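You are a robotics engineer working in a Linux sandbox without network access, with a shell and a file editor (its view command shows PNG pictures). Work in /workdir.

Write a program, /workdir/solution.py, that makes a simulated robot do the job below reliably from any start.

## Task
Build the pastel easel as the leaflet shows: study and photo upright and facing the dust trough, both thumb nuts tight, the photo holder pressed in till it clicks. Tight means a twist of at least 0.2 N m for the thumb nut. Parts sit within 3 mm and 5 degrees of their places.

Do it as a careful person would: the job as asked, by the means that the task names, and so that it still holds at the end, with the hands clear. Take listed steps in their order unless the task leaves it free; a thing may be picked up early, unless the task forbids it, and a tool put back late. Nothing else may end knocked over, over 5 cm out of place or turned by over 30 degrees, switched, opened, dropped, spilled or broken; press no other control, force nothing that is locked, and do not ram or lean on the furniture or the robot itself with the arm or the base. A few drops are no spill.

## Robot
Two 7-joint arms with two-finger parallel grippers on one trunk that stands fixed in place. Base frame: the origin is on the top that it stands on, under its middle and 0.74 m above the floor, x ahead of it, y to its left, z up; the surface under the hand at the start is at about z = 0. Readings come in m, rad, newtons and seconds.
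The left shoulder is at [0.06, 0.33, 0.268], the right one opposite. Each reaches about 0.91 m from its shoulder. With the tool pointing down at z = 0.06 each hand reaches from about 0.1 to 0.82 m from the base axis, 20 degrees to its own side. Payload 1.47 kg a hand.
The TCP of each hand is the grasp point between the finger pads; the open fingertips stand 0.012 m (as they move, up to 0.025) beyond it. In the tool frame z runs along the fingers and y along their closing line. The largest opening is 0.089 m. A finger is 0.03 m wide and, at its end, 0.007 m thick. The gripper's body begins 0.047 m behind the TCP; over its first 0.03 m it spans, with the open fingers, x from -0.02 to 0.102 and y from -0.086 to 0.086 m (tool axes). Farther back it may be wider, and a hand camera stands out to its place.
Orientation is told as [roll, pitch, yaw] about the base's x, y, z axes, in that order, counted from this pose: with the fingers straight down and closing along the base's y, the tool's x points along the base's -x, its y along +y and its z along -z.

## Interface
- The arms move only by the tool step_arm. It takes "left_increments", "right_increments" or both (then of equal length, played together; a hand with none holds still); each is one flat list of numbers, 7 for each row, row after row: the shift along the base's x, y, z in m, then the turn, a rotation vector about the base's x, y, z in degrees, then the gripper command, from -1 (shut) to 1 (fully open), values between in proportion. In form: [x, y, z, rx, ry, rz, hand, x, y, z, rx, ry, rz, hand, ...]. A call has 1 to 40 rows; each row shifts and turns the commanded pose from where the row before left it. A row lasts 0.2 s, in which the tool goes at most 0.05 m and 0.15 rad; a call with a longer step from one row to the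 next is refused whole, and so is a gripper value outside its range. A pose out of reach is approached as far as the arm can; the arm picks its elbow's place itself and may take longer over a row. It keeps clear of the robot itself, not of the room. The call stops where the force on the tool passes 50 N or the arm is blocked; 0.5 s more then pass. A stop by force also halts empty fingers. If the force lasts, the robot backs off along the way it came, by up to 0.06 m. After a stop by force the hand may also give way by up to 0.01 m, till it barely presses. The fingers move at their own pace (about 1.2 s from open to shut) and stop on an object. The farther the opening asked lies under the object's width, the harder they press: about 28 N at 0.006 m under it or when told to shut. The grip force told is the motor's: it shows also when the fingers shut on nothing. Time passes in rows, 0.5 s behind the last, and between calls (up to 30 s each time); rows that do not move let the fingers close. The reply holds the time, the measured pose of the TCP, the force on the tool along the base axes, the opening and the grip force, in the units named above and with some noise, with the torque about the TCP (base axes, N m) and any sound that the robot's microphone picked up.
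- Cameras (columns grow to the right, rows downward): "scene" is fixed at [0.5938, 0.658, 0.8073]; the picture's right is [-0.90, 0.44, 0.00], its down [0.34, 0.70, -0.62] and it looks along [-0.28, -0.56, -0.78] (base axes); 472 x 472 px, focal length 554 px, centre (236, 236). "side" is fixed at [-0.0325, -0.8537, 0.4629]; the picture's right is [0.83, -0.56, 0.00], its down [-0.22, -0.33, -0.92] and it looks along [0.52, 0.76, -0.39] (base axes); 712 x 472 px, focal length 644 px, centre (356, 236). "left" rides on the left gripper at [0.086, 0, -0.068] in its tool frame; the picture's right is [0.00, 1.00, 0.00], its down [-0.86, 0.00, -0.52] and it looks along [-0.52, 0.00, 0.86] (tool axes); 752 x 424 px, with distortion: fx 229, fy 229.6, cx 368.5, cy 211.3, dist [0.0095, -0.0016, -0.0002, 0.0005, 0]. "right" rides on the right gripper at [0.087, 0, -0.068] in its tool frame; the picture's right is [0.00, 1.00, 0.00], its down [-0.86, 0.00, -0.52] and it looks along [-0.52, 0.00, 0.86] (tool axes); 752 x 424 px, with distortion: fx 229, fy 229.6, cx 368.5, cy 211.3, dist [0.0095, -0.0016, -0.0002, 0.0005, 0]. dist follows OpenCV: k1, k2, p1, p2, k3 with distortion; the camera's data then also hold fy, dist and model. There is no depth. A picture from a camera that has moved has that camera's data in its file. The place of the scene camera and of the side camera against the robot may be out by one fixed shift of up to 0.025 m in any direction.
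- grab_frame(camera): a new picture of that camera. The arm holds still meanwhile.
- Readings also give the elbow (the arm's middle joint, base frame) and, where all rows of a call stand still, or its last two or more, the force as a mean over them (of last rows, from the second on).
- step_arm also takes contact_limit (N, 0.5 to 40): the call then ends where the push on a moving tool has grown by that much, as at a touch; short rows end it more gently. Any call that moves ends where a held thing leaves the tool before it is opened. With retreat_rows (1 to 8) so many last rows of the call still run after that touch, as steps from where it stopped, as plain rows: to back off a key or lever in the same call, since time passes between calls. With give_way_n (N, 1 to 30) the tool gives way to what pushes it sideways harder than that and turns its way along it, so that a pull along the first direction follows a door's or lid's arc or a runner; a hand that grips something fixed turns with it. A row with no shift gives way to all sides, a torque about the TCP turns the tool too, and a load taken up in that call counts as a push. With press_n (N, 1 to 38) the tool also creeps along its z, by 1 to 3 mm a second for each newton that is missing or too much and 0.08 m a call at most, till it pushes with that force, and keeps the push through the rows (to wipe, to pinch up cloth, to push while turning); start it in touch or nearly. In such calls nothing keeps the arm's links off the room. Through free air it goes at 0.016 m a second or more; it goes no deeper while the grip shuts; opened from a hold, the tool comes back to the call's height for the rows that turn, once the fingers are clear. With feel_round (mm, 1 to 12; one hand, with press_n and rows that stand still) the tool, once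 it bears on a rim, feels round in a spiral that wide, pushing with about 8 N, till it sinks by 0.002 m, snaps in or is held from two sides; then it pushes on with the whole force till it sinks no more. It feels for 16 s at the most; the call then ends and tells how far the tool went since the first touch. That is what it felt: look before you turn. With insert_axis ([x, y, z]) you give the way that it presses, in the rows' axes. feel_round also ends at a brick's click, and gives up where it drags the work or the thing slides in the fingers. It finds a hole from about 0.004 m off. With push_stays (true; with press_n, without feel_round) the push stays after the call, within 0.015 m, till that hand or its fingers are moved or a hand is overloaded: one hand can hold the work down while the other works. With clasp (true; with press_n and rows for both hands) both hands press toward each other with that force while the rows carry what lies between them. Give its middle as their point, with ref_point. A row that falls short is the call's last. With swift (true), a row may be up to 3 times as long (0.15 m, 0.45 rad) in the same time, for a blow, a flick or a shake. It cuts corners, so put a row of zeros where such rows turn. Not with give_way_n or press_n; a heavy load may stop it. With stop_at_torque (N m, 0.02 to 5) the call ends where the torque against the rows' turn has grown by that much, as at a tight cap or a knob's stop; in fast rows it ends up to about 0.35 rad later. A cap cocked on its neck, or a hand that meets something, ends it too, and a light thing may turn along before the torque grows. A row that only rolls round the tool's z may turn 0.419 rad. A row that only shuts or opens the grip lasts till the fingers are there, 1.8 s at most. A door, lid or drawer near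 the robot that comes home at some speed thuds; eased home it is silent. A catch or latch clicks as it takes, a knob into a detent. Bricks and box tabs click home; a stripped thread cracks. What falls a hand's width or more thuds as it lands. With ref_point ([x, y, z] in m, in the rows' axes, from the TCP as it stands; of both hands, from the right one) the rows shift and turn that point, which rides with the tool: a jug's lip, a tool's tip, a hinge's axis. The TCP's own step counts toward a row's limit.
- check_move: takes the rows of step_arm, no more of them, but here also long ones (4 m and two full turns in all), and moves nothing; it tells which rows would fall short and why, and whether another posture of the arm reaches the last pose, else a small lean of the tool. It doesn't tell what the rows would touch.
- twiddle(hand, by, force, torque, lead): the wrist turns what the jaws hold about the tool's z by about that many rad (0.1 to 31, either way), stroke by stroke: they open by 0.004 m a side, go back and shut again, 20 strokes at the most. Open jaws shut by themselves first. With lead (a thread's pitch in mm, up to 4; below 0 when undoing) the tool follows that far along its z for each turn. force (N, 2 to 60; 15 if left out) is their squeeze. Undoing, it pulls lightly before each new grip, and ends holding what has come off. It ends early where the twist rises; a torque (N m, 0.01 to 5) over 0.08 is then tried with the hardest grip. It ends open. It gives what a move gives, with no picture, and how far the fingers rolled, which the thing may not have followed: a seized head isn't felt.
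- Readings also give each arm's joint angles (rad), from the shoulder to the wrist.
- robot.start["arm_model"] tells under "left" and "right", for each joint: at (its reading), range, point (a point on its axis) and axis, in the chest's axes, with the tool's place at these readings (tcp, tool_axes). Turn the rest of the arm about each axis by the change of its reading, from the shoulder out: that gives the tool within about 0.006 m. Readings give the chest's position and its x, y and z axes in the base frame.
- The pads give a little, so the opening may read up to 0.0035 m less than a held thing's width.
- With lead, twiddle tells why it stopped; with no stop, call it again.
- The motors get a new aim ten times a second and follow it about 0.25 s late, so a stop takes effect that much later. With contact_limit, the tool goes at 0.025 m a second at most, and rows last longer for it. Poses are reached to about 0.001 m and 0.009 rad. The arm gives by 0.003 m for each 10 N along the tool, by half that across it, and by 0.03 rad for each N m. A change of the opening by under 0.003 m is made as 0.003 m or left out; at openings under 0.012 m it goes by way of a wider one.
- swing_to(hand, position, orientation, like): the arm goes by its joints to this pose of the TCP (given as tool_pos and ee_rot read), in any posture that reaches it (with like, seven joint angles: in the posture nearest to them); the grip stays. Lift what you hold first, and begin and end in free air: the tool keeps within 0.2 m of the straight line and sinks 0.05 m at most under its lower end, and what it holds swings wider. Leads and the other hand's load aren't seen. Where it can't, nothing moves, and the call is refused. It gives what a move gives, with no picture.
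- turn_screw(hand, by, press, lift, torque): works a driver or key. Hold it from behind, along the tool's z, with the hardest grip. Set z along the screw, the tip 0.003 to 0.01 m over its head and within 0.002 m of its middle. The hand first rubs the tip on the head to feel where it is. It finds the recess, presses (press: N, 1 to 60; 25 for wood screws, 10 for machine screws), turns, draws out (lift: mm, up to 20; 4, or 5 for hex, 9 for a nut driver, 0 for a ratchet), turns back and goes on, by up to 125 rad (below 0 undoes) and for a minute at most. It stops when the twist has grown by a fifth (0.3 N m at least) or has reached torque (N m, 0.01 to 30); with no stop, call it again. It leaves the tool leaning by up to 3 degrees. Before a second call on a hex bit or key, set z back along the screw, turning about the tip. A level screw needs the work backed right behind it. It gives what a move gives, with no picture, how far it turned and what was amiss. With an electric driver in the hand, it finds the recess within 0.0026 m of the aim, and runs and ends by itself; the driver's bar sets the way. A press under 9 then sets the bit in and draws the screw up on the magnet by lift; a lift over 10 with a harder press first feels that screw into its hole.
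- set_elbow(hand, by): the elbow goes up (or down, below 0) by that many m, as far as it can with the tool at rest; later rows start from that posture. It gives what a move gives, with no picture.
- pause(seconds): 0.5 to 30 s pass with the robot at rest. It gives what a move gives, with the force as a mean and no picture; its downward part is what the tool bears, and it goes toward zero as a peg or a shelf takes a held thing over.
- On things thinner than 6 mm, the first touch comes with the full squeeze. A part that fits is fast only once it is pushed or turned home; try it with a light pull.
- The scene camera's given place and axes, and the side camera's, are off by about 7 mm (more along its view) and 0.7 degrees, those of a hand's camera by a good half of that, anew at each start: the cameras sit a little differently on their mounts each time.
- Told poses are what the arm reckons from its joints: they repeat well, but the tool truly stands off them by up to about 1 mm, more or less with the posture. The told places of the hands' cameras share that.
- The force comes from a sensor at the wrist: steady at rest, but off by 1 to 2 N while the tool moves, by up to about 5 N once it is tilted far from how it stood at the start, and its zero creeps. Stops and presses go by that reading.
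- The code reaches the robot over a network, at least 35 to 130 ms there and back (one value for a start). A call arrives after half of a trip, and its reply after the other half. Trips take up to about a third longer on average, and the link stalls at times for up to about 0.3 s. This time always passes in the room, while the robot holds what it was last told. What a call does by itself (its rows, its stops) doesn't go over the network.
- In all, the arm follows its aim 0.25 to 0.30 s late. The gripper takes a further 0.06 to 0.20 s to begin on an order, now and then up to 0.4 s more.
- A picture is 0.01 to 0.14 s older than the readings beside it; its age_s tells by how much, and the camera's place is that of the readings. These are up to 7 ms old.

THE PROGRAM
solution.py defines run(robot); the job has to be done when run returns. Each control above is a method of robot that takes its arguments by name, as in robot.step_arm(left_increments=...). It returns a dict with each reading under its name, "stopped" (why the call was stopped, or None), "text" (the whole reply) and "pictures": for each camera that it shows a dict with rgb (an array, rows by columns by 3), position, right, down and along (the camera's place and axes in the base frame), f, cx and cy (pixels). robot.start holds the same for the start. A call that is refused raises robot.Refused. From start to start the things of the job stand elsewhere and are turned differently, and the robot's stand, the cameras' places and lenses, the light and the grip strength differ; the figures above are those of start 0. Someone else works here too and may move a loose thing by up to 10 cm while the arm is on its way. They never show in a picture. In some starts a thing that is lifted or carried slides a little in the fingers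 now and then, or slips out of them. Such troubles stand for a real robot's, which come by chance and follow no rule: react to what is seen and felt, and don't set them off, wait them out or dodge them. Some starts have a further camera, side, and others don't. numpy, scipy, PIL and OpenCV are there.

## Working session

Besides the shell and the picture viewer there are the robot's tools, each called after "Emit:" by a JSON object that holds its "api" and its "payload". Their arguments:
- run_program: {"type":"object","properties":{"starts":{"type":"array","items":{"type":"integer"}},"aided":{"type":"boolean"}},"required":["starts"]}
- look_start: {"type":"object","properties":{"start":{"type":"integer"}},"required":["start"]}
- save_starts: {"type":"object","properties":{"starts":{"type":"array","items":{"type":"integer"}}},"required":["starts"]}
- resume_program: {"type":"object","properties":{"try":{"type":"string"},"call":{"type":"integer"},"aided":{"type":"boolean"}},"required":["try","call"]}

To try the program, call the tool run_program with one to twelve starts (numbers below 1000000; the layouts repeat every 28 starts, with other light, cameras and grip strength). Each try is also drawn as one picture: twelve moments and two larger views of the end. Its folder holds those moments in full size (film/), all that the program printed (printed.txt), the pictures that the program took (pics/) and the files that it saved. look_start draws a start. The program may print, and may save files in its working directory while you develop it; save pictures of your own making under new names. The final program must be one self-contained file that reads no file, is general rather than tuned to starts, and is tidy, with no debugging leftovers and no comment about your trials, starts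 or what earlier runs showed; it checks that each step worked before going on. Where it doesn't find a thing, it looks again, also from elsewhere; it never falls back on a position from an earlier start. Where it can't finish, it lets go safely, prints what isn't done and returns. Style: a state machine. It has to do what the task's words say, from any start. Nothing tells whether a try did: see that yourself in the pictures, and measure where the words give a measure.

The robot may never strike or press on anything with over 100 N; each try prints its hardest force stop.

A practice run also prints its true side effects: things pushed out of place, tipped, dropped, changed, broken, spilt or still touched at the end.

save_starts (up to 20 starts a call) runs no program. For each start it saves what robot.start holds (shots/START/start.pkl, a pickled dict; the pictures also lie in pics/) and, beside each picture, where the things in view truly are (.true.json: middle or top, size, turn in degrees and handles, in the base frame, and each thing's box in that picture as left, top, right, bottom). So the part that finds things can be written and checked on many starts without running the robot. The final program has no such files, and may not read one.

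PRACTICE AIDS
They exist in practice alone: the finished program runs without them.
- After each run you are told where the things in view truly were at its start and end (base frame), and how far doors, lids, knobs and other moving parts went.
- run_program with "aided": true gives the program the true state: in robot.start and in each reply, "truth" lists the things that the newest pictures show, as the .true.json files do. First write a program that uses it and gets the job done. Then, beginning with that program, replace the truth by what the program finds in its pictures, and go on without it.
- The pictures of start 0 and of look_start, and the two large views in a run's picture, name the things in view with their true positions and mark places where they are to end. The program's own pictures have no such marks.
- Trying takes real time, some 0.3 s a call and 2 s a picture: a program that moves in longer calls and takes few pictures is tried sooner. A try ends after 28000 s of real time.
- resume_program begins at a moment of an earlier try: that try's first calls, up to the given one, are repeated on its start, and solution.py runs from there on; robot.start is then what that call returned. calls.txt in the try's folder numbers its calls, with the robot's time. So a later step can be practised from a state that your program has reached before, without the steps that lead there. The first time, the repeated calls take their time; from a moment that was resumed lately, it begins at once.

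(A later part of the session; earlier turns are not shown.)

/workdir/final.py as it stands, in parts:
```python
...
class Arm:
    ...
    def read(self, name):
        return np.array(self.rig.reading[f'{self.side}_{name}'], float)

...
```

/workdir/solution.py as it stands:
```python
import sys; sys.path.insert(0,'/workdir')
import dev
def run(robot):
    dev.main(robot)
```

```bash
cd /workdir && nproc && cat mc.py | head -60 && cat build.py && cat dev.py
```

```text
2
"""mc.py seed count: dry run of the holder step for randomly moved holders"""
from dry import *
def case(seed):
    rng=np.random.default_rng(seed);n=int(rng.choice([k for k in range(28) if os.path.exists(f'tmp/surv{k}.pkl')]));job=make(n);skip_to(job,'holder');job.steps[:]=job.steps[:1];w=job.where['holder']
    for _ in range(200):
        d=rng.uniform(.04,.1);a=rng.uniform(0,6.3);m=shift(*w[:3,3]);p=shift(d*np.cos(a),d*np.sin(a))@m@turn(Z,rng.uniform(-.6,.6))@inv(m)@w
        pts=apply(p,HOLDER.coarse)
        if min(distance_between(HOLDER,p,*s,0.02) for s in job.scene.solids(['holder']))>0.005 and job.scene.clutter[cells(pts)].max()==0 and norm(p[:2,3]-(0.06,0.33))>0.16 and norm(p[:2,3])>.16 and p[0,3]>.12: break
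    job.where['holder']=p
    frame=job.where['base']@at(0,15,320);job.send_either([job.aloft(frame@at(0,0,0,yaw)@DOWN) for yaw in(90,50,130)]);job.out=[]
    return n,job
if __name__=='__main__':
  for seed in range(int(sys.argv[1]),int(sys.argv[2])):
    n,job=case(seed);p=job.where['holder'];t0=time.time();job.run(State.PLAN)
    print(seed,n,p[:2,3].round(2),' '.join(job.out).replace('holder','')[:150],job.out[-1][:6],f'{time.time()-t0:.0f}s',flush=True)
"""build.py: src -> easel.py (with logging hooks) and final.py (tidy)"""
import glob,re,ast,collections
text=''.join(open(f).read() for f in sorted(glob.glob('/workdir/src/?_*.py')))
open('/workdir/easel.py','w').write(text)
tidy=re.sub(r'(?m)^ *self\.(note|show|miss|enter|found|checked)\(.*\n','',text)
tidy=tidy.replace('        stopped = self.active.move(raised(line, height)','        self.active.move(raised(line, height)')
open('/workdir/final.py','w').write(tidy)
tree=ast.parse(tidy)
words=collections.Counter(re.findall(r'[A-Za-z_]\w*',tidy))
for node in ast.walk(tree):
    if isinstance(node,(ast.FunctionDef,ast.ClassDef)):
        if words[node.name]<2 and node.name.upper() not in words and not node.name.startswith('__'): print('unused def',node.name)
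    if isinstance(node,ast.FunctionDef):
        names=[n for n in ast.walk(node) if isinstance(n,ast.Name)]
        for n in {n.id for n in names if isinstance(n.ctx,ast.Store)}-{n.id for n in names if isinstance(n.ctx,ast.Load)}-{'_'}: print('unused local',node.name,n)
        for a in node.args.args:
            if a.arg not in {n.id for n in names}|{'self','_'}: print('unused arg',node.name,a.arg)
for node in tree.body:
    for n in ast.walk(node) if isinstance(node,ast.Assign) else []:
        if isinstance(n,ast.Name) and isinstance(n.ctx,ast.Store) and words[n.id]<2: print('unused name',n.id)
    for a in node.names if isinstance(node,(ast.Import,ast.ImportFrom)) else []:
        if words[a.asname or a.name]<2: print('unused import',a.name)
for k,l in enumerate(tidy.split('\n')):
    if len(l)>140: print('long line',k+1,len(l))
"""dev helpers: truth -> poses, logging"""
import sys,os,time,pickle,traceback
sys.path.insert(0,'/workdir')
from easel import *
import easel
from dv import draw,fmt,fo,sheet
TN={'easel base':'base','grooved post':'post','hand rest fork':'fork','mounted sunset study':'study','ledge rail':'ledge','top rail':'rail','small photo card':'photo','dust trough':'trough','red hand rest stick':'stick','thumb nut':'nut','photo holder':'holder','grey batten rest':'rest','grey parts stand':'stand'}
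def truth_where(truth,stand=True):
    out={}
    for t in truth:
        n=TN.get(t['name'])
        if n is None: continue
        if n in('post','fork','nut'): n+=' 2' if n+' 1' in out else ' 1'
        sh=SHAPES[n];c=np.array(t['centre'])
        T=shift(*c)@turn(Z,t['yaw']*DEG)
        if n=='holder' and t['tilt']>60: T=T@turn(X,90*DEG)
        if n in('stand','rest'): T[2,3]=0;out[n]=T
        else: out[n]=T@shift(*-sh.middle)
    if 'stand' in out and stand:
        for n,T in IN_STAND.items(): out[n]=out['stand']@T
    return out
def truth_all(start):
    import json,glob
    seen={}
    for f in glob.glob(f'/workdir/shots/{start%28}/pics/*.true.json'):
        for t in json.load(open(f))['things']: seen[(t['name'],tuple(t['centre']))]=t
    return list(seen.values())
def fill(where):
    if 'stand' not in where:
        where['stand']=level(where['study'])@inv(IN_STAND['study']); where['stand'][2,3]=0
        for n,T in IN_STAND.items(): where[n]=where['stand']@T
    return where
def truth_clutter(truth):
    c=np.zeros(CELLS)
    for t in truth:
        if t['name'] in TN or 'size' not in t: continue
        sx,sy,sz=t['size'];g=np.stack(np.meshgrid(np.arange(-sx/2,sx/2+.004,.004),np.arange(-sy/2,sy/2+.004,.004),[0]),-1).reshape(-1,3)
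        P=apply(shift(*t['centre'])@turn(Z,t['yaw']*DEG),g);h=np.full(len(P),t['foot_top_z'][1])
        if 'leaflet' in t['name']:
            s=np.sign(turn(Z,t['yaw']*DEG)[:2,1]@np.array(t['centre'][:2])); h=h*np.clip((s*g[:,1]+sy/2)/0.09,0,1)
        np.maximum.at(c,cells(P),h)
    return c

np.set_printoptions(precision=3,suppress=True,linewidth=160)
class DevJob(Job):
    n=0;truth=None;calls=0;aided=False
    def __init__(self,robot):
        for side in ('left','right'): robot.start.setdefault('pictures',{}).setdefault(side,dict(right=X,down=Y,along=Z,position=[0,0,0]))
        Job.__init__(self,robot)
        self.truth=robot.start.get('truth');self.seen={}
        for name in ('step_arm','grab_frame','check_move','twiddle','pause','swing_to','set_elbow'):
            if hasattr(robot,name): setattr(robot,name,self.spy(name,getattr(robot,name)))
    def spy(self,name,f):
        def g(**k):
            self.calls+=1
            r=f(**k)
            if name=='grab_frame':
                self.truth=r.get('truth')
                for t in self.truth or []: self.seen[(t['name'],tuple(t['centre']))]=t
            if name=='check_move' and 'fall short' in r['text']: self.note('   check_move:',r['text'][:330].replace('\n',' '))
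            heard=[t for t in r['text'].split('\n') if 'heard' in t]
            if heard: self.note('   HEARD',heard)
            if r.get('stopped') and 'as much as was asked' not in r['stopped']: self.note('   STOPPED',r['stopped'])
            return r
        return g
    def note(self,*a):
        with open('log.txt','a') as f: print(f"[{self.rig.reading['time_s']:.0f}]",*a,file=f)
    def err(self,name,b,view):
        c=[t for t in self.truth or [] if TN.get(t['name'])==name.split()[0]]
        if not c: return ''
        w=b.world(view);m=apply(w,b.shape.middle);t=min(c,key=lambda t:norm(m-t['centre']))
        R=level(view.tool@DOWN@turn(Z,math.pi))[:3,:3] if view.tool is not None else np.eye(3)
        return f"err {np.round((m-t['centre'])@R/MM,1)} yaw {wrap(2*(heading(w)-t['yaw']*DEG))/2/DEG:.1f} tilt {math.acos(min(1,w[2,2]))/DEG:.1f}/{t['tilt']}"
    def show(self,tag,bodies,views):
        self.n+=1
        import re
        names=re.findall(r'[a-z]+(?: \d)?',tag) if tag!='cal' else ['base']
        self.note(f'  fit {self.n}',*[f'\n      {"*" if b.held else " "}{nm:7s} sup {b.support:.2f} n {b.tally[:,1].sum():3.0f} {np.round(b.tally[:,0]/np.maximum(b.tally[:,1],1),2) if 1<len(views)<4 else ""} off {np.round(fo(b.freedoms[0].offset),1)} {self.err(nm,b,views[-1])}' for nm,b in zip(names,bodies)])
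        os.makedirs('fits',exist_ok=True)
        pickle.dump((names,[(b.prior,b.pose,b.held) for b in bodies],dict(self.where),[(v.rgb.astype(np.uint8),v.told,v.focal,v.centre,v.dist,v.mount.offset,v.tool,v.gap) for v in views],self.truth),open(f'fits/{self.n:03d}.pkl','wb'))
    def miss(self,text):
        arm=self.active
        if not arm.load: return self.note('  ',text,arm.pose[:3,3],arm.force)
        rel=inv(self.seat@self.choice.grip.slant)@arm.pose@arm.load.where
        self.note('  ',text,np.round(rel[:3,3]/MM,1),np.round(rotvec(rel)/DEG,1),arm.force,arm.read('ft_torque'),arm.gap)
    def found(self,name,bodies,views):
        b=bodies[name];self.n+=1
        old,self.truth=self.truth,(list(self.seen.values()) if not self.surveyed else self.truth)
        self.note('  found',name,f'fit {self.n} sup {b.support:.2f} seen {b.seen}',fmt(b.pose),self.err(name,b,views[-1]));self.truth=old
        if self.surveyed:
            self.n-=1;self.show(' '.join(bodies),list(bodies.values()),views)
    def checked(self,name,body,place):
        rel=inv(place)@body.pose
        self.note('CHECK',name,round(body.support,2),np.round(rel[:3,3]/MM,1),np.round(rotvec(rel)/DEG,1))
    def report(self):
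        Job.report(self);self.note('REPORT',[s.part for s in self.steps])
    def enter(self,state):
        self.note('==',state.name,self.steps[0].part if self.steps else '','call',self.calls)
        os.makedirs('states',exist_ok=True)
        c=self.choice;sc=self.scene
        d=dict(state=state.name,steps=[s.part for s in self.steps],choice=c and (c.arm.side,c.grip,c.seat),riders=sc.riders,where=self.where,active=self.active and self.active.side,clutter=sc.clutter,bare=sc.bare,
               arms={a.side:(a.chain,a.mount,a.grip,a.load,a.aim) for a in self.rig.arms},eyes={a.side:a.eye for a in self.rig.arms},tables={a.side:sc.tables.get(a.mount) for a in self.rig.arms},joints={a.side:a.joints for a in self.rig.arms},setbacks=[str(s) for s in self.setbacks],origin=self.origin,regrips=self.regrips,calls=self.calls,n=self.n,time=self.rig.reading['time_s'])
        pickle.dump(d,open(f'states/{self.calls:04d}_{state.name}.pkl','wb'))
    def restore(self,f):
        d=pickle.load(open(f,'rb'));sc=self.scene;self.surveyed=True
        self.where.update(d['where']);self.active=d['active'] and getattr(self.rig,d['active']);sc.clutter=d['clutter']
        if 'riders' in d:
            for k in sc.riders: sc.riders[k][:]=d['riders'][k]
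            sc.bare=d['bare'];self.origin=d['origin'];self.regrips=d['regrips'];self.setbacks=[Setback(s) for s in d['setbacks']]
        self.steps=[s for s in STEPS if s.part in d['steps']];self.calls=d['calls'];self.n=d['n']
        if d['choice']: self.choice=Plan(getattr(self.rig,d['choice'][0]),*d['choice'][1:])
        for a in self.rig.arms: a.chain,a.mount,a.grip,a.load,a.aim=d['arms'][a.side]
        for a in self.rig.arms: a.eye=d.get('eyes',{}).get(a.side,a.eye)
        for a in self.rig.arms: sc.tables[a.mount]=d.get('tables',{}).get(a.side)
        self.saved=d
        return State[d['state']]
def main(robot,resume=None):
    job=DevJob(robot)
    try: job.run(job.restore(resume) if resume else State.SURVEY)
    except Exception:
        job.note('CRASH',traceback.format_exc());raise
```

```bash
cd /workdir && (timeout 500 python mc.py 0 20 > tmp/mc_a.txt 2>&1 & timeout 500 python mc.py 20 40 > tmp/mc_b.txt 2>&1; wait); cat tmp/mc_a.txt tmp/mc_b.txt | grep -v 'built' | cut -c1-210
```

```text
0 20 [0.42 0.08] :1.6l2 DONE DONE 0s
1 11 [0.18 0.21] :1.7l1 DONE DONE 0s
2 20 [0.39 0.02] [ UNWIND] swing >:0.7r35 :1.6r3 DONE DONE 7s
3 19 [0.49 0.04] :2.6l3 DONE DONE 0s
4 17 [0.3  0.16] [ UNWIND] swing >:0.8l71 :1.6l3 DONE DONE 6s
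5 16 [0.17 0.49] [ UNWIND] swing >:0.4l35 :1.9l1 DONE DONE 7s
6 11 [0.18 0.16] [ UNWIND] swing >:0.2l0 :2.4r1 [ UNWIND] swing DONE DONE 7s
7 22 [0.52 0.39] :2.1l3 DONE DONE 0s
8 17 [0.19 0.14] :0.9l1 DONE DONE 0s
9 10 [0.47 0.29] [ UNWIND] swing >:0.2l0 :1.5l3 DONE DONE 5s
10 18 [0.22 0.43] :1.0l1 DONE DONE 0s
11 3 [0.22 0.21] [ UNWIND] swing >:0.2l0 :1.5l1 DONE DONE 7s
12 15 [0.26 0.45] [ UNWIND] swing >:0.3l70 :1.5l2 DONE DONE 5s
13 21 [0.41 0.54] [ UNWIND] >:0.2l35 :1.5l2 DONE DONE 7s
14 3 [0.26 0.2 ] :3.8l2 DONE DONE 0s
15 22 [0.48 0.4 ] [ UNWIND] swing >:1.1l106 :1.0l1 DONE DONE 5s
16 13 [0.5  0.22] [ UNWIND] swing >:1.9l86 :2.7l1 DONE DONE 8s
17 18 [0.23 0.29] [ UNWIND] swing >:1.1l80 :1.6l2 DONE DONE 4s
18 21 [0.34 0.57] :3.7l3 [ BANNED] [ UNWIND] swing >:0.1l0 :1.3l1 DONE DONE 6s
19 14 [0.5  0.07] [ UNWIND] >:2.3l105 :1.6r3 [ UNWIND] DONE DONE 6s
20 21 [0.41 0.54] :1.7l3 DONE DONE 0s
21 6 [0.38 0.4 ] :1.6l2 DONE DONE 0s
22 18 [0.22 0.41] :0.9l1 DONE DONE 0s
23 0 [0.41 0.51] :1.7l3 DONE DONE 0s
24 8 [0.48 0.13] :2.2l3 DONE DONE 0s
25 12 [0.28 0.21] [ UNWIND] swing >:0.1l0 :1.3l1 DONE DONE 7s
26 20 [0.29 0.04] :3.1l1 DONE DONE 1s
27 0 [0.4  0.49] :2.2l3 [ UNWIND] swing DONE DONE 1s
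28 16 [0.18 0.5 ] [ UNWIND] swing >:1.0l106 :2.1l3 DONE DONE 5s
29 22 [0.58 0.34] :4.4l1 [ BANNED] :4.1l3 DONE DONE 1s
30 2 [0.45 0.57] :1.5l3 DONE DONE 0s
31 13 [0.49 0.23] [ UNWIND] swing >:3.9l127 :1.6l3 DONE DONE 6s
32 21 [0.31 0.54] :2.1l2 DONE DONE 0s
33 21 [0.31 0.55] [ UNWIND] >:0.2l0 :1.6l2 DONE DONE 6s
34 1 [0.27 0.55] :1.1l1 DONE DONE 0s
35 2 [0.46 0.51] :2.4l2 DONE DONE 0s
36 8 [0.46 0.16] :2.2l3 DONE DONE 0s
37 3 [0.35 0.29] [ UNWIND] swing >:0.7l105 :1.7l2 DONE DONE 4s
38 5 [0.52 0.04] :1.5l3 DONE DONE 0s
39 24 [0.22 0.36] [ UNWIND] swing >:3.4l56 :1.0l1 DONE DONE 5s
```

```bash
cd /workdir && cp final.py solution.py && cp final.py tmp/final_v1.py && python -c "import ast;ast.parse(open('solution.py').read())" && grep -n "self.note\|self.show\|open(" solution.py
```

```text
(no output)
```

Emit:
{"api": "run_program", "payload": {"starts": [117,92,104,107,111,116,90,93,95,96,97,114]}}

```text
start 117: the program ran to its end; ended at 1223 s after 555 calls; force stops 0; side effects: none; picture: runs/031_start117/film.png
truly, at the start (base frame, m): easel base middle [0.225, -0.102, 0.015], turned 68.0 degrees; grooved post middle [0.377, 0.31, 0.104], turned -100.0 degrees; hand rest fork middle [0.313, 0.321, 0.046], turned -100.0 degrees; grooved post middle [0.367, 0.251, 0.104], turned 80.0 degrees; hand rest fork middle [0.305, 0.272, 0.046], turned -100.0 degrees; mounted sunset study middle [0.434, 0.225, 0.066], turned -100.0 degrees; ledge rail middle [0.431, -0.356, 0.026], turned -26.0 degrees; top rail middle [0.405, -0.407, 0.019], turned -26.0 degrees; small photo card middle [0.376, 0.176, 0.044], turned -100.0 degrees; dust trough middle [0.379, -0.461, 0.023], turned -26.0 degrees; red hand rest stick middle [0.354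, -0.512, 0.018], turned -26.0 degrees; thumb nut middle [0.291, 0.219, 0.033], turned -100.0 degrees; thumb nut middle [0.282, 0.169, 0.033], turned -100.0 degrees; photo holder middle [0.516, 0.106, 0.008], turned -121.0 degrees; grey batten rest middle [0.393, -0.432, 0.009], turned -116.0 degrees; grey parts stand middle [0.36, 0.237, 0.017], turned -100.0 degrees
truly, at the end (base frame, m): easel base middle [0.225, -0.102, 0.015], turned 67.0 degrees; grooved post middle [0.232, 0.006, 0.108], turned -115.0 degrees; hand rest fork middle [0.324, -0.008, 0.05], turned -113.0 degrees; grooved post middle [0.154, -0.183, 0.108], turned 66.0 degrees; hand rest fork middle [0.228, -0.239, 0.05], turned -113.0 degrees; mounted sunset study middle [0.192, -0.088, 0.118], turned 68.0 degrees; ledge rail middle [0.193, -0.089, 0.044], turned 68.0 degrees; top rail middle [0.194, -0.088, 0.187], turned 68.0 degrees; small photo card middle [0.194, -0.089, 0.231], turned 67.0 degrees; dust trough middle [0.233, -0.106, 0.035], turned -113.0 degrees; red hand rest stick middle [0.277, -0.122, 0.081], turned -112.0 degrees; thumb nut middle [0.232, 0.005, 0.201], turned -128.0 degrees; thumb nut middle [0.154, -0.183, 0.201], turned 101.0 degrees; photo holder middle [0.194, -0.088, 0.199], turned -112.0 degrees; small yellow bottle middle [0.299, -0.62, 0.056], turned -75.0 degrees; small teal bottle middle [0.38, -0.62, 0.056], turned -105.0 degrees
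The easel is built.

start 92: the program ran to its end; ended at 1250 s after 576 calls; force stops 0; side effects: none; picture: runs/031_start92/film.png
truly, at the start (base frame, m): easel base middle [0.314, 0.001, 0.015], turned -48.0 degrees; grooved post middle [0.346, 0.4, 0.104], turned -109.0 degrees; hand rest fork middle [0.285, 0.421, 0.046], turned -109.0 degrees; grooved post middle [0.327, 0.343, 0.104], turned 71.0 degrees; hand rest fork middle [0.269, 0.374, 0.046], turned -109.0 degrees; mounted sunset study middle [0.389, 0.307, 0.066], turned -109.0 degrees; ledge rail middle [0.466, -0.225, 0.026], turned -6.0 degrees; top rail middle [0.46, -0.282, 0.019], turned -6.0 degrees; small photo card middle [0.323, 0.268, 0.044], turned -109.0 degrees; dust trough middle [0.455, -0.342, 0.023], turned -6.0 degrees; red hand rest stick middle [0.449, -0.399, 0.018], turned -6.0 degrees; thumb nut middle [0.246, 0.323, 0.033], turned -109.0 degrees; thumb nut middle [0.23, 0.276, 0.033], turned -109.0 degrees; photo holder middle [0.522, 0.171, 0.008], turned -114.0 degrees; grey parts stand middle [0.317, 0.331, 0.017], turned -109.0 degrees; easel leaflet middle [0.635, 0.092, 0.133], turned -95.0 degrees
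truly, at the end (base frame, m): easel base middle [0.314, 0.001, 0.015], turned -48.0 degrees; grooved post middle [0.408, -0.051, 0.108], turned 129.0 degrees; hand rest fork middle [0.356, -0.129, 0.05], turned -48.0 degrees; grooved post middle [0.272, 0.1, 0.108], turned -50.0 degrees; hand rest fork middle [0.19, 0.058, 0.05], turned 131.0 degrees; mounted sunset study middle [0.34, 0.025, 0.118], turned -48.0 degrees; ledge rail middle [0.34, 0.025, 0.044], turned 132.0 degrees; top rail middle [0.34, 0.024, 0.187], turned 132.0 degrees; small photo card middle [0.34, 0.024, 0.232], turned -47.0 degrees; dust trough middle [0.308, -0.005, 0.035], turned 132.0 degrees; red hand rest stick middle [0.274, -0.036, 0.081], turned 132.0 degrees; thumb nut middle [0.272, 0.1, 0.201], turned -64.0 degrees; thumb nut middle [0.408, -0.051, 0.201], turned -62.0 degrees; photo holder middle [0.34, 0.024, 0.2], turned -48.0 degrees; red spray head middle [0.3, -0.595, 0.008], turned -90.0 degrees; small yellow bottle middle [0.299, -0.52, 0.056], turned -75.0 degrees
truly, parts that move: light switch rocker turns from -7 (shut) to 7 (open) degrees: 7 at the start, 7 to 7 on the way, 7 at the end
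The easel is built.

start 104: the program ran to its end; ended at 1330 s after 593 calls; force stops 0; side effects: none; picture: runs/031_start104/film.png
truly, at the start (base frame, m): easel base middle [0.264, -0.12, 0.015], turned -179.0 degrees; grooved post middle [0.386, 0.283, 0.104], turned -90.0 degrees; hand rest fork middle [0.321, 0.284, 0.046], turned -90.0 degrees; grooved post middle [0.386, 0.223, 0.104], turned 90.0 degrees; hand rest fork middle [0.321, 0.234, 0.046], turned -90.0 degrees; mounted sunset study middle [0.456, 0.208, 0.066], turned -90.0 degrees; ledge rail middle [0.43, -0.252, 0.014], turned 4.0 degrees; top rail middle [0.279, -0.4, 0.019], turned -29.0 degrees; small photo card middle [0.406, 0.15, 0.044], turned -90.0 degrees; dust trough middle [0.25, -0.452, 0.023], turned -29.0 degrees; red hand rest stick middle [0.223, -0.502, 0.018], turned -29.0 degrees; thumb nut middle [0.315, 0.179, 0.033], turned -90.0 degrees; thumb nut middle [0.315, 0.129, 0.033], turned -90.0 degrees; photo holder middle [0.38, 0.055, 0.008], turned 39.0 degrees; easel leaflet middle [0.642, -0.081, 0.133], turned -89.0 degrees; small red bottle middle [0.459, -0.62, 0.056], turned -90.0 degrees
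truly, at the end (base frame, m): easel base middle [0.264, -0.12, 0.015], turned -179.0 degrees; grooved post middle [0.367, -0.153, 0.108], turned 179.0 degrees; hand rest fork middle [0.138, -0.068, 0.05], turned 2.0 degrees; grooved post middle [0.163, -0.158, 0.108], turned -1.0 degrees; hand rest fork middle [0.387, -0.062, 0.05], turned -179.0 degrees; mounted sunset study middle [0.265, -0.155, 0.118], turned -178.0 degrees; ledge rail middle [0.265, -0.155, 0.044], turned -178.0 degrees; top rail middle [0.265, -0.156, 0.187], turned -179.0 degrees; small photo card middle [0.264, -0.156, 0.231], turned -178.0 degrees; dust trough middle [0.264, -0.111, 0.035], turned 1.0 degrees; red hand rest stick middle [0.262, -0.065, 0.081], turned 1.0 degrees; thumb nut middle [0.367, -0.153, 0.201], turned 164.0 degrees; thumb nut middle [0.163, -0.158, 0.201], turned -60.0 degrees; photo holder middle [0.265, -0.156, 0.199], turned 1.0 degrees; small yellow bottle middle [0.299, -0.62, 0.056], turned -75.0 degrees; small teal bottle middle [0.38, -0.62, 0.056], turned -105.0 degrees
The easel is built.

start 107: the program ran to its end; ended at 1208 s after 552 calls; force stops 0; side effects: none; picture: runs/031_start107/film.png
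truly, at the start (base frame, m): easel base middle [0.352, 0.053, 0.015], turned 83.0 degrees; grooved post middle [0.358, 0.439, 0.104], turned -86.0 degrees; hand rest fork middle [0.293, 0.434, 0.046], turned -86.0 degrees; grooved post middle [0.362, 0.379, 0.104], turned 94.0 degrees; hand rest fork middle [0.297, 0.384, 0.046], turned -86.0 degrees; mounted sunset study middle [0.433, 0.369, 0.066], turned -86.0 degrees; ledge rail middle [0.281, -0.205, 0.026], turned 3.0 degrees; top rail middle [0.284, -0.262, 0.019], turned 3.0 degrees; small photo card middle [0.388, 0.308, 0.044], turned -86.0 degrees; dust trough middle [0.287, -0.322, 0.023], turned 3.0 degrees; red hand rest stick middle [0.291, -0.379, 0.018], turned 3.0 degrees; thumb nut middle [0.296, 0.329, 0.033], turned -86.0 degrees; thumb nut middle [0.299, 0.279, 0.033], turned -86.0 degrees; photo holder middle [0.182, 0.078, 0.008], turned -64.0 degrees; easel leaflet middle [0.591, 0.037, 0.133], turned -89.0 degrees; grey parts stand middle [0.358, 0.364, 0.017], turned -86.0 degrees
truly, at the end (base frame, m): easel base middle [0.352, 0.053, 0.015], turned 83.0 degrees; grooved post middle [0.305, -0.044, 0.108], turned 81.0 degrees; hand rest fork middle [0.392, -0.077, 0.05], turned -97.0 degrees; grooved post middle [0.329, 0.158, 0.108], turned -99.0 degrees; hand rest fork middle [0.422, 0.171, 0.05], turned 84.0 degrees; mounted sunset study middle [0.317, 0.058, 0.118], turned 83.0 degrees; ledge rail middle [0.317, 0.057, 0.044], turned 83.0 degrees; top rail middle [0.317, 0.057, 0.187], turned -96.0 degrees; small photo card middle [0.317, 0.057, 0.231], turned 84.0 degrees; dust trough middle [0.361, 0.052, 0.035], turned -97.0 degrees; red hand rest stick middle [0.407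, 0.046, 0.081], turned 83.0 degrees; thumb nut middle [0.329, 0.158, 0.201], turned -113.0 degrees; thumb nut middle [0.305, -0.044, 0.201], turned 68.0 degrees; photo holder middle [0.317, 0.057, 0.199], turned -96.0 degrees; sprayer leaflet middle [0.583, -0.74, 0.133], turned -90.0 degrees; yellow spray head middle [0.32, -0.545, 0.008], turned -90.0 degrees
truly, parts that move: light switch rocker turns from -7 (shut) to 7 (open) degrees: 7 at the start, 7 to 7 on the way, 7 at the end
The easel is built.

start 111: the program ran to its end; ended at 763 s after 411 calls; force stops 0; side effects: easel post1 is still touched; picture: runs/031_start111/film.png
truly, at the start (base frame, m): easel base middle [0.228, -0.091, 0.015], turned 4.0 degrees; grooved post middle [0.286, 0.338, 0.104], turned -86.0 degrees; hand rest fork middle [0.221, 0.334, 0.046], turned -86.0 degrees; grooved post middle [0.29, 0.278, 0.104], turned 94.0 degrees; hand rest fork middle [0.224, 0.284, 0.046], turned -86.0 degrees; mounted sunset study middle [0.361, 0.267, 0.066], turned -86.0 degrees; ledge rail middle [0.383, -0.474, 0.014], turned -174.0 degrees; top rail middle [0.313, -0.286, 0.019], turned 11.0 degrees; small photo card middle [0.315, 0.206, 0.044], turned -86.0 degrees; dust trough middle [0.324, -0.345, 0.023], turned 11.0 degrees; red hand rest stick middle [0.335, -0.401, 0.018], turned 11.0 degrees; thumb nut middle [0.223, 0.229, 0.033], turned -86.0 degrees; thumb nut middle [0.226, 0.179, 0.033], turned -86.0 degrees; photo holder middle [0.239, 0.092, 0.008], turned -88.0 degrees; easel leaflet middle [0.567, -0.051, 0.133], turned -89.0 degrees; grey batten rest middle [0.318, -0.314, 0.009], turned -79.0 degrees
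truly, at the end (base frame, m): easel base middle [0.228, -0.091, 0.015], turned 4.0 degrees; grooved post middle [0.327, -0.049, 0.108], turned -176.0 degrees; hand rest fork middle [0.221, 0.334, 0.046], turned -86.0 degrees; grooved post middle [0.132, 0.016, 0.03], turned 112.0 degrees; hand rest fork middle [0.224, 0.284, 0.046], turned -86.0 degrees; mounted sunset study middle [0.361, 0.267, 0.066], turned -86.0 degrees; ledge rail middle [0.383, -0.474, 0.014], turned -174.0 degrees; top rail middle [0.313, -0.286, 0.019], turned 11.0 degrees; small photo card middle [0.315, 0.206, 0.044], turned -86.0 degrees; dust trough middle [0.324, -0.345, 0.023], turned 11.0 degrees; red hand rest stick middle [0.335, -0.401, 0.018], turned 11.0 degrees; thumb nut middle [0.223, 0.229, 0.033], turned -86.0 degrees; thumb nut middle [0.226, 0.179, 0.033], turned -86.0 degrees; photo holder middle [0.239, 0.092, 0.008], turned -88.0 degrees; small yellow bottle middle [0.299, -0.57, 0.056], turned -75.0 degrees; red spray head middle [0.3, -0.645, 0.008], turned -90.0 degrees
Not done: post 2, ledge, study, rail, nut 1, nut 2, holder, photo, trough, fork 1, fork 2, stick. Last setback: there is no way to hold the post 2

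start 116: the program ran to its end; ended at 1409 s after 674 calls; force stops 0; side effects: none; picture: runs/031_start116/film.png
truly, at the start (base frame, m): easel base middle [0.311, 0.047, 0.015], turned -172.0 degrees; grooved post middle [0.37, 0.498, 0.104], turned -117.0 degrees; hand rest fork middle [0.313, 0.528, 0.046], turned -117.0 degrees; grooved post middle [0.343, 0.445, 0.104], turned 63.0 degrees; hand rest fork middle [0.29, 0.483, 0.046], turned -117.0 degrees; mounted sunset study middle [0.399, 0.399, 0.066], turned -117.0 degrees; ledge rail middle [0.38, -0.321, 0.014], turned -4.0 degrees; top rail middle [0.334, -0.158, 0.019], turned 4.0 degrees; small photo card middle [0.328, 0.37, 0.044], turned -117.0 degrees; dust trough middle [0.428, -0.216, 0.02], turned 9.0 degrees; red hand rest stick middle [0.341, -0.274, 0.018], turned 4.0 degrees; thumb nut middle [0.26, 0.437, 0.033], turned -117.0 degrees; thumb nut middle [0.237, 0.392, 0.033], turned -117.0 degrees; photo holder middle [0.455, 0.2, 0.008], turned -59.0 degrees; grey parts stand middle [0.332, 0.434, 0.017], turned -117.0 degrees; grey batten rest middle [0.335, -0.186, 0.009], turned -86.0 degrees
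truly, at the end (base frame, m): easel base middle [0.311, 0.047, 0.015], turned -172.0 degrees; grooved post middle [0.417, 0.026, 0.108], turned -175.0 degrees; hand rest fork middle [0.428, 0.118, 0.05], turned -172.0 degrees; grooved post middle [0.215, -0.001, 0.108], turned 5.0 degrees; hand rest fork middle [0.18, 0.085, 0.05], turned -172.0 degrees; mounted sunset study middle [0.316, 0.012, 0.118], turned -172.0 degrees; ledge rail middle [0.316, 0.012, 0.044], turned 8.0 degrees; top rail middle [0.316, 0.013, 0.187], turned 8.0 degrees; small photo card middle [0.315, 0.014, 0.231], turned -172.0 degrees; dust trough middle [0.31, 0.056, 0.035], turned 8.0 degrees; red hand rest stick middle [0.304, 0.101, 0.081], turned -172.0 degrees; thumb nut middle [0.215, -0.001, 0.201], turned -9.0 degrees; thumb nut middle [0.416, 0.026, 0.201], turned -4.0 degrees; photo holder middle [0.316, 0.013, 0.2], turned 8.0 degrees; pump stand middle [0.38, -0.958, 0.046], turned 0.0 degrees; red spray head middle [0.3, -0.495, 0.008], turned -90.0 degrees
The easel is built.

start 90: the program ran to its end; ended at 1225 s after 543 calls; force stops 0; side effects: none; picture: runs/031_start90/film.png
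truly, at the start (base frame, m): easel base middle [0.293, 0.033, 0.015], turned -17.0 degrees; grooved post middle [0.271, 0.374, 0.104], turned -80.0 degrees; hand rest fork middle [0.207, 0.363, 0.046], turned -80.0 degrees; grooved post middle [0.281, 0.315, 0.104], turned 93.0 degrees; hand rest fork middle [0.215, 0.314, 0.046], turned -80.0 degrees; mounted sunset study middle [0.353, 0.312, 0.066], turned -80.0 degrees; ledge rail middle [0.334, -0.161, 0.026], turned 19.0 degrees; top rail middle [0.352, -0.214, 0.019], turned 19.0 degrees; small photo card middle [0.314, 0.246, 0.044], turned -80.0 degrees; dust trough middle [0.372, -0.271, 0.023], turned 19.0 degrees; red hand rest stick middle [0.391, -0.325, 0.018], turned 19.0 degrees; thumb nut middle [0.22, 0.259, 0.033], turned -80.0 degrees; thumb nut middle [0.228, 0.209, 0.033], turned -80.0 degrees; photo holder middle [0.408, 0.493, 0.008], turned 157.0 degrees; small red bottle middle [0.46, -0.47, 0.056], turned -90.0 degrees; grey parts stand middle [0.279, 0.299, 0.017], turned -80.0 degrees
truly, at the end (base frame, m): easel base middle [0.293, 0.033, 0.015], turned -17.0 degrees; grooved post middle [0.207, 0.096, 0.108], turned -19.0 degrees; hand rest fork middle [0.158, 0.018, 0.05], turned 162.0 degrees; grooved post middle [0.401, 0.036, 0.108], turned 161.0 degrees; hand rest fork middle [0.397, -0.057, 0.05], turned 163.0 degrees; mounted sunset study middle [0.304, 0.067, 0.118], turned -17.0 degrees; ledge rail middle [0.304, 0.066, 0.044], turned 163.0 degrees; top rail middle [0.304, 0.066, 0.187], turned -17.0 degrees; small photo card middle [0.304, 0.066, 0.231], turned -17.0 degrees; dust trough middle [0.291, 0.025, 0.035], turned 163.0 degrees; red hand rest stick middle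 [0.277, -0.019, 0.081], turned -18.0 degrees; thumb nut middle [0.401, 0.036, 0.201], turned -34.0 degrees; thumb nut middle [0.207, 0.096, 0.201], turned 157.0 degrees; photo holder middle [0.304, 0.066, 0.2], turned -17.0 degrees; red spray head middle [0.3, -0.545, 0.008], turned -90.0 degrees; yellow spray head middle [0.37, -0.545, 0.008], turned -90.0 degrees
The easel is built.

start 93: the program ran to its end; ended at 1314 s after 617 calls; force stops 0; side effects: none; picture: runs/031_start93/film.png
truly, at the start (base frame, m): easel base middle [0.323, -0.074, 0.015], turned 150.0 degrees; grooved post middle [0.375, 0.302, 0.104], turned -94.0 degrees; hand rest fork middle [0.31, 0.307, 0.046], turned -94.0 degrees; grooved post middle [0.37, 0.242, 0.104], turned 86.0 degrees; hand rest fork middle [0.306, 0.257, 0.046], turned -94.0 degrees; mounted sunset study middle [0.439, 0.222, 0.066], turned -94.0 degrees; ledge rail middle [0.349, -0.308, 0.026], turned 21.0 degrees; top rail middle [0.37, -0.361, 0.019], turned 21.0 degrees; small photo card middle [0.385, 0.168, 0.044], turned -94.0 degrees; dust trough middle [0.391, -0.417, 0.023], turned 21.0 degrees; red hand rest stick middle [0.412, -0.47, 0.018], turned 21.0 degrees; thumb nut middle [0.297, 0.203, 0.033], turned -94.0 degrees; thumb nut middle [0.293, 0.153, 0.033], turned -94.0 degrees; photo holder middle [0.228, 0.125, 0.008], turned -143.0 degrees; grey batten rest middle [0.38, -0.387, 0.009], turned -69.0 degrees; easel leaflet middle [0.615, -0.016, 0.133], turned -87.0 degrees
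truly, at the end (base frame, m): easel base middle [0.323, -0.074, 0.015], turned 150.0 degrees; grooved post middle [0.217, -0.053, 0.108], turned -33.0 degrees; hand rest fork middle [0.459, -0.089, 0.05], turned -30.0 degrees; grooved post middle [0.394, -0.155, 0.108], turned 147.0 degrees; hand rest fork middle [0.243, 0.037, 0.05], turned -30.0 degrees; mounted sunset study middle [0.305, -0.104, 0.118], turned 150.0 degrees; ledge rail middle [0.305, -0.104, 0.044], turned 150.0 degrees; top rail middle [0.305, -0.105, 0.187], turned 150.0 degrees; small photo card middle [0.306, -0.104, 0.231], turned 150.0 degrees; dust trough middle [0.328, -0.066, 0.035], turned 150.0 degrees; red hand rest stick middle [0.35, -0.025, 0.081], turned -30.0 degrees; thumb nut middle [0.394, -0.155, 0.201], turned 132.0 degrees; thumb nut middle [0.217, -0.053, 0.201], turned -49.0 degrees; photo holder middle [0.305, -0.105, 0.2], turned -30.0 degrees; small yellow bottle middle [0.299, -0.57, 0.056], turned -75.0 degrees; red spray head middle [0.3, -0.645, 0.008], turned -90.0 degrees
The easel is built.

start 95: the program ran to its end; ended at 1307 s after 568 calls; force stops 0; side effects: none; picture: runs/031_start95/film.png
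truly, at the start (base frame, m): easel base middle [0.232, -0.045, 0.015], turned -3.0 degrees; grooved post middle [0.392, 0.293, 0.104], turned -72.0 degrees; hand rest fork middle [0.33, 0.273, 0.046], turned -72.0 degrees; grooved post middle [0.41, 0.235, 0.104], turned 108.0 degrees; hand rest fork middle [0.345, 0.225, 0.046], turned -72.0 degrees; mounted sunset study middle [0.482, 0.243, 0.066], turned -72.0 degrees; ledge rail middle [0.412, -0.233, 0.026], turned -28.0 degrees; top rail middle [0.385, -0.283, 0.019], turned -28.0 degrees; small photo card middle [0.452, 0.172, 0.044], turned -72.0 degrees; dust trough middle [0.357, -0.336, 0.023], turned -28.0 degrees; red hand rest stick middle [0.33, -0.386, 0.018], turned -28.0 degrees; thumb nut middle [0.357, 0.171, 0.033], turned -72.0 degrees; thumb nut middle [0.373, 0.124, 0.033], turned -72.0 degrees; photo holder middle [0.234, 0.219, 0.008], turned -27.0 degrees; grey batten rest middle [0.372, -0.308, 0.009], turned -118.0 degrees; easel leaflet middle [0.643, -0.1, 0.133], turned -90.0 degrees
truly, at the end (base frame, m): easel base middle [0.232, -0.045, 0.015], turned -3.0 degrees; grooved post middle [0.335, -0.016, 0.108], turned 175.0 degrees; hand rest fork middle [0.354, -0.107, 0.05], turned 177.0 degrees; grooved post middle [0.132, -0.005, 0.108], turned -5.0 degrees; hand rest fork middle [0.104, -0.094, 0.05], turned 177.0 degrees; mounted sunset study middle [0.234, -0.011, 0.118], turned -3.0 degrees; ledge rail middle [0.233, -0.011, 0.044], turned -3.0 degrees; top rail middle [0.233, -0.01, 0.187], turned 178.0 degrees; small photo card middle [0.234, -0.011, 0.231], turned -2.0 degrees; dust trough middle [0.232, -0.054, 0.035], turned 177.0 degrees; red hand rest stick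 middle [0.229, -0.101, 0.081], turned 177.0 degrees; thumb nut middle [0.335, -0.016, 0.201], turned 164.0 degrees; thumb nut middle [0.132, -0.005, 0.201], turned -58.0 degrees; photo holder middle [0.233, -0.01, 0.2], turned 178.0 degrees; small yellow bottle middle [0.3, -0.62, 0.056], turned -75.0 degrees; small teal bottle middle [0.38, -0.62, 0.056], turned -105.0 degrees
The easel is built.

start 96: the program ran to its end; ended at 1469 s after 703 calls; force stops 0; side effects: none; picture: runs/031_start96/film.png
truly, at the start (base frame, m): easel base middle [0.352, -0.02, 0.015], turned -177.0 degrees; grooved post middle [0.402, 0.329, 0.104], turned -89.0 degrees; hand rest fork middle [0.337, 0.328, 0.046], turned -89.0 degrees; grooved post middle [0.404, 0.269, 0.104], turned 91.0 degrees; hand rest fork middle [0.338, 0.278, 0.046], turned -89.0 degrees; mounted sunset study middle [0.474, 0.256, 0.066], turned -89.0 degrees; ledge rail middle [0.278, -0.2, 0.026], turned 172.0 degrees; top rail middle [0.282, -0.274, 0.019], turned -13.0 degrees; small photo card middle [0.426, 0.197, 0.044], turned -89.0 degrees; dust trough middle [0.269, -0.332, 0.023], turned -13.0 degrees; red hand rest stick middle [0.256, -0.388, 0.018], turned -13.0 degrees; thumb nut middle [0.335, 0.223, 0.033], turned -89.0 degrees; thumb nut middle [0.336, 0.173, 0.033], turned -89.0 degrees; photo holder middle [0.258, 0.172, 0.008], turned -97.0 degrees; grey batten rest middle [0.276, -0.301, 0.009], turned -103.0 degrees; grey parts stand middle [0.399, 0.254, 0.017], turned -89.0 degrees
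truly, at the end (base frame, m): easel base middle [0.352, -0.02, 0.015], turned -177.0 degrees; grooved post middle [0.252, -0.06, 0.108], turned 1.0 degrees; hand rest fork middle [0.224, 0.029, 0.05], turned 3.0 degrees; grooved post middle [0.455, -0.05, 0.108], turned -179.0 degrees; hand rest fork middle [0.474, 0.041, 0.05], turned 3.0 degrees; mounted sunset study middle [0.354, -0.055, 0.118], turned -177.0 degrees; ledge rail middle [0.353, -0.055, 0.044], turned 3.0 degrees; top rail middle [0.354, -0.055, 0.187], turned 3.0 degrees; small photo card middle [0.354, -0.055, 0.231], turned -177.0 degrees; dust trough middle [0.351, -0.011, 0.035], turned 3.0 degrees; red hand rest stick middle [0.348, 0.035, 0.081], turned -177.0 degrees; thumb nut middle [0.455, -0.05, 0.201], turned 167.0 degrees; thumb nut middle [0.252, -0.06, 0.201], turned -86.0 degrees; photo holder middle [0.354, -0.055, 0.2], turned 3.0 degrees; red spray head middle [0.3, -0.595, 0.008], turned -90.0 degrees; small yellow bottle middle [0.3, -0.52, 0.056], turned -75.0 degrees
The easel is built.

start 97: the program ran to its end; ended at 1232 s after 564 calls; force stops 0; side effects: none; picture: runs/031_start97/film.png
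truly, at the start (base frame, m): easel base middle [0.27, 0.088, 0.015], turned -142.0 degrees; grooved post middle [0.329, 0.494, 0.104], turned -97.0 degrees; hand rest fork middle [0.264, 0.501, 0.046], turned -97.0 degrees; grooved post middle [0.322, 0.434, 0.104], turned 83.0 degrees; hand rest fork middle [0.258, 0.451, 0.046], turned -97.0 degrees; mounted sunset study middle [0.39, 0.411, 0.066], turned -97.0 degrees; ledge rail middle [0.395, -0.104, 0.026], turned 0.0 degrees; top rail middle [0.395, -0.161, 0.019], turned 0.0 degrees; small photo card middle [0.334, 0.359, 0.044], turned -97.0 degrees; dust trough middle [0.394, -0.343, 0.011], turned -6.0 degrees; red hand rest stick middle [0.394, -0.279, 0.018], turned 0.0 degrees; thumb nut middle [0.247, 0.397, 0.033], turned -97.0 degrees; thumb nut middle [0.241, 0.348, 0.033], turned -97.0 degrees; photo holder middle [0.515, 0.289, 0.008], turned 177.0 degrees; grey parts stand middle [0.315, 0.42, 0.017], turned -97.0 degrees; easel leaflet middle [0.643, 0.1, 0.133], turned -90.0 degrees
truly, at the end (base frame, m): easel base middle [0.27, 0.088, 0.015], turned -142.0 degrees; grooved post middle [0.371, 0.123, 0.108], turned -144.0 degrees; hand rest fork middle [0.334, 0.209, 0.05], turned -142.0 degrees; grooved post middle [0.211, -0.002, 0.108], turned 36.0 degrees; hand rest fork middle [0.137, 0.055, 0.05], turned 38.0 degrees; mounted sunset study middle [0.291, 0.061, 0.118], turned -142.0 degrees; ledge rail middle [0.291, 0.061, 0.044], turned 38.0 degrees; top rail middle [0.292, 0.061, 0.187], turned 38.0 degrees; small photo card middle [0.29, 0.061, 0.232], turned -141.0 degrees; dust trough middle [0.264, 0.095, 0.035], turned 38.0 degrees; red hand rest stick middle [0.235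, 0.132, 0.081], turned 38.0 degrees; thumb nut middle [0.371, 0.123, 0.201], turned -62.0 degrees; thumb nut middle [0.211, -0.002, 0.201], turned -115.0 degrees; photo holder middle [0.292, 0.061, 0.2], turned -141.0 degrees; pump stand middle [0.38, -0.958, 0.046], turned 0.0 degrees; red spray head middle [0.3, -0.495, 0.008], turned -90.0 degrees
The easel is built.

start 114: the program ran to its end; ended at 1337 s after 637 calls; force stops 0; side effects: none; picture: runs/031_start114/film.png
truly, at the start (base frame, m): easel base middle [0.301, 0.108, 0.015], turned -17.0 degrees; grooved post middle [0.289, 0.429, 0.104], turned -91.0 degrees; hand rest fork middle [0.224, 0.43, 0.046], turned -91.0 degrees; grooved post middle [0.287, 0.369, 0.104], turned 89.0 degrees; hand rest fork middle [0.223, 0.381, 0.046], turned -91.0 degrees; mounted sunset study middle [0.357, 0.352, 0.066], turned -91.0 degrees; ledge rail middle [0.377, -0.079, 0.026], turned 5.0 degrees; top rail middle [0.381, -0.135, 0.019], turned 5.0 degrees; small photo card middle [0.306, 0.295, 0.044], turned -91.0 degrees; dust trough middle [0.386, -0.195, 0.023], turned 5.0 degrees; red hand rest stick middle [0.391, -0.252, 0.018], turned 5.0 degrees; thumb nut middle [0.216, 0.326, 0.033], turned -91.0 degrees; thumb nut middle [0.215, 0.276, 0.033], turned -91.0 degrees; photo holder middle [0.38, 0.534, 0.008], turned -87.0 degrees; easel leaflet middle [0.619, 0.205, 0.133], turned -96.0 degrees; grey batten rest middle [0.384, -0.163, 0.009], turned -85.0 degrees
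truly, at the end (base frame, m): easel base middle [0.301, 0.108, 0.015], turned -18.0 degrees; grooved post middle [0.214, 0.172, 0.108], turned -20.0 degrees; hand rest fork middle [0.404, 0.018, 0.05], turned 162.0 degrees; grooved post middle [0.409, 0.111, 0.108], turned 160.0 degrees; hand rest fork middle [0.165, 0.093, 0.05], turned 162.0 degrees; mounted sunset study middle [0.312, 0.142, 0.118], turned -17.0 degrees; ledge rail middle [0.311, 0.142, 0.044], turned -17.0 degrees; top rail middle [0.311, 0.142, 0.187], turned 163.0 degrees; small photo card middle [0.311, 0.143, 0.231], turned -17.0 degrees; dust trough middle [0.297, 0.1, 0.035], turned 162.0 degrees; red hand rest stick middle [0.284, 0.056, 0.081], turned 162.0 degrees; thumb nut middle [0.409, 0.111, 0.201], turned -171.0 degrees; thumb nut middle [0.214, 0.172, 0.201], turned -126.0 degrees; photo holder middle [0.311, 0.142, 0.2], turned 163.0 degrees; pump stand middle [0.38, -0.958, 0.046], turned 0.0 degrees; red spray head middle [0.3, -0.495, 0.008], turned -90.0 degrees
truly, parts that move: light switch rocker turns from -7 (shut) to 7 (open) degrees: 7 at the start, 7 to 7 on the way, 7 at the end
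The easel is built.
```

```bash
cd /workdir && ls runs/031_start111 runs/031_start111/pics | head -30 && ls runs/031_start111/pics | wc -l && head -5 runs/031_start111/calls.txt | cut -c1-220 && cat runs/031_start111/printed.txt
```

```text
runs/031_start111:
calls.txt
film
film.png
pics
printed.txt
solution.py

runs/031_start111/pics:
000_left.json
000_left.png
000_right.json
000_right.png
000_scene.json
000_scene.png
000_side.json
000_side.png
008_left.json
008_left.png
012_left.json
012_left.png
015_left.json
015_left.png
019_left.json
019_left.png
022_left.json
022_left.png
026_left.json
026_left.png
029_left.json
208
1 1.0 s step_arm
2 2.1 s step_arm
3 2.2 s check_move
4 8.7 s step_arm
5 8.8 s check_move
Not done: post 2, ledge, study, rail, nut 1, nut 2, holder, photo, trough, fork 1, fork 2, stick. Last setback: there is no way to hold the post 2
```

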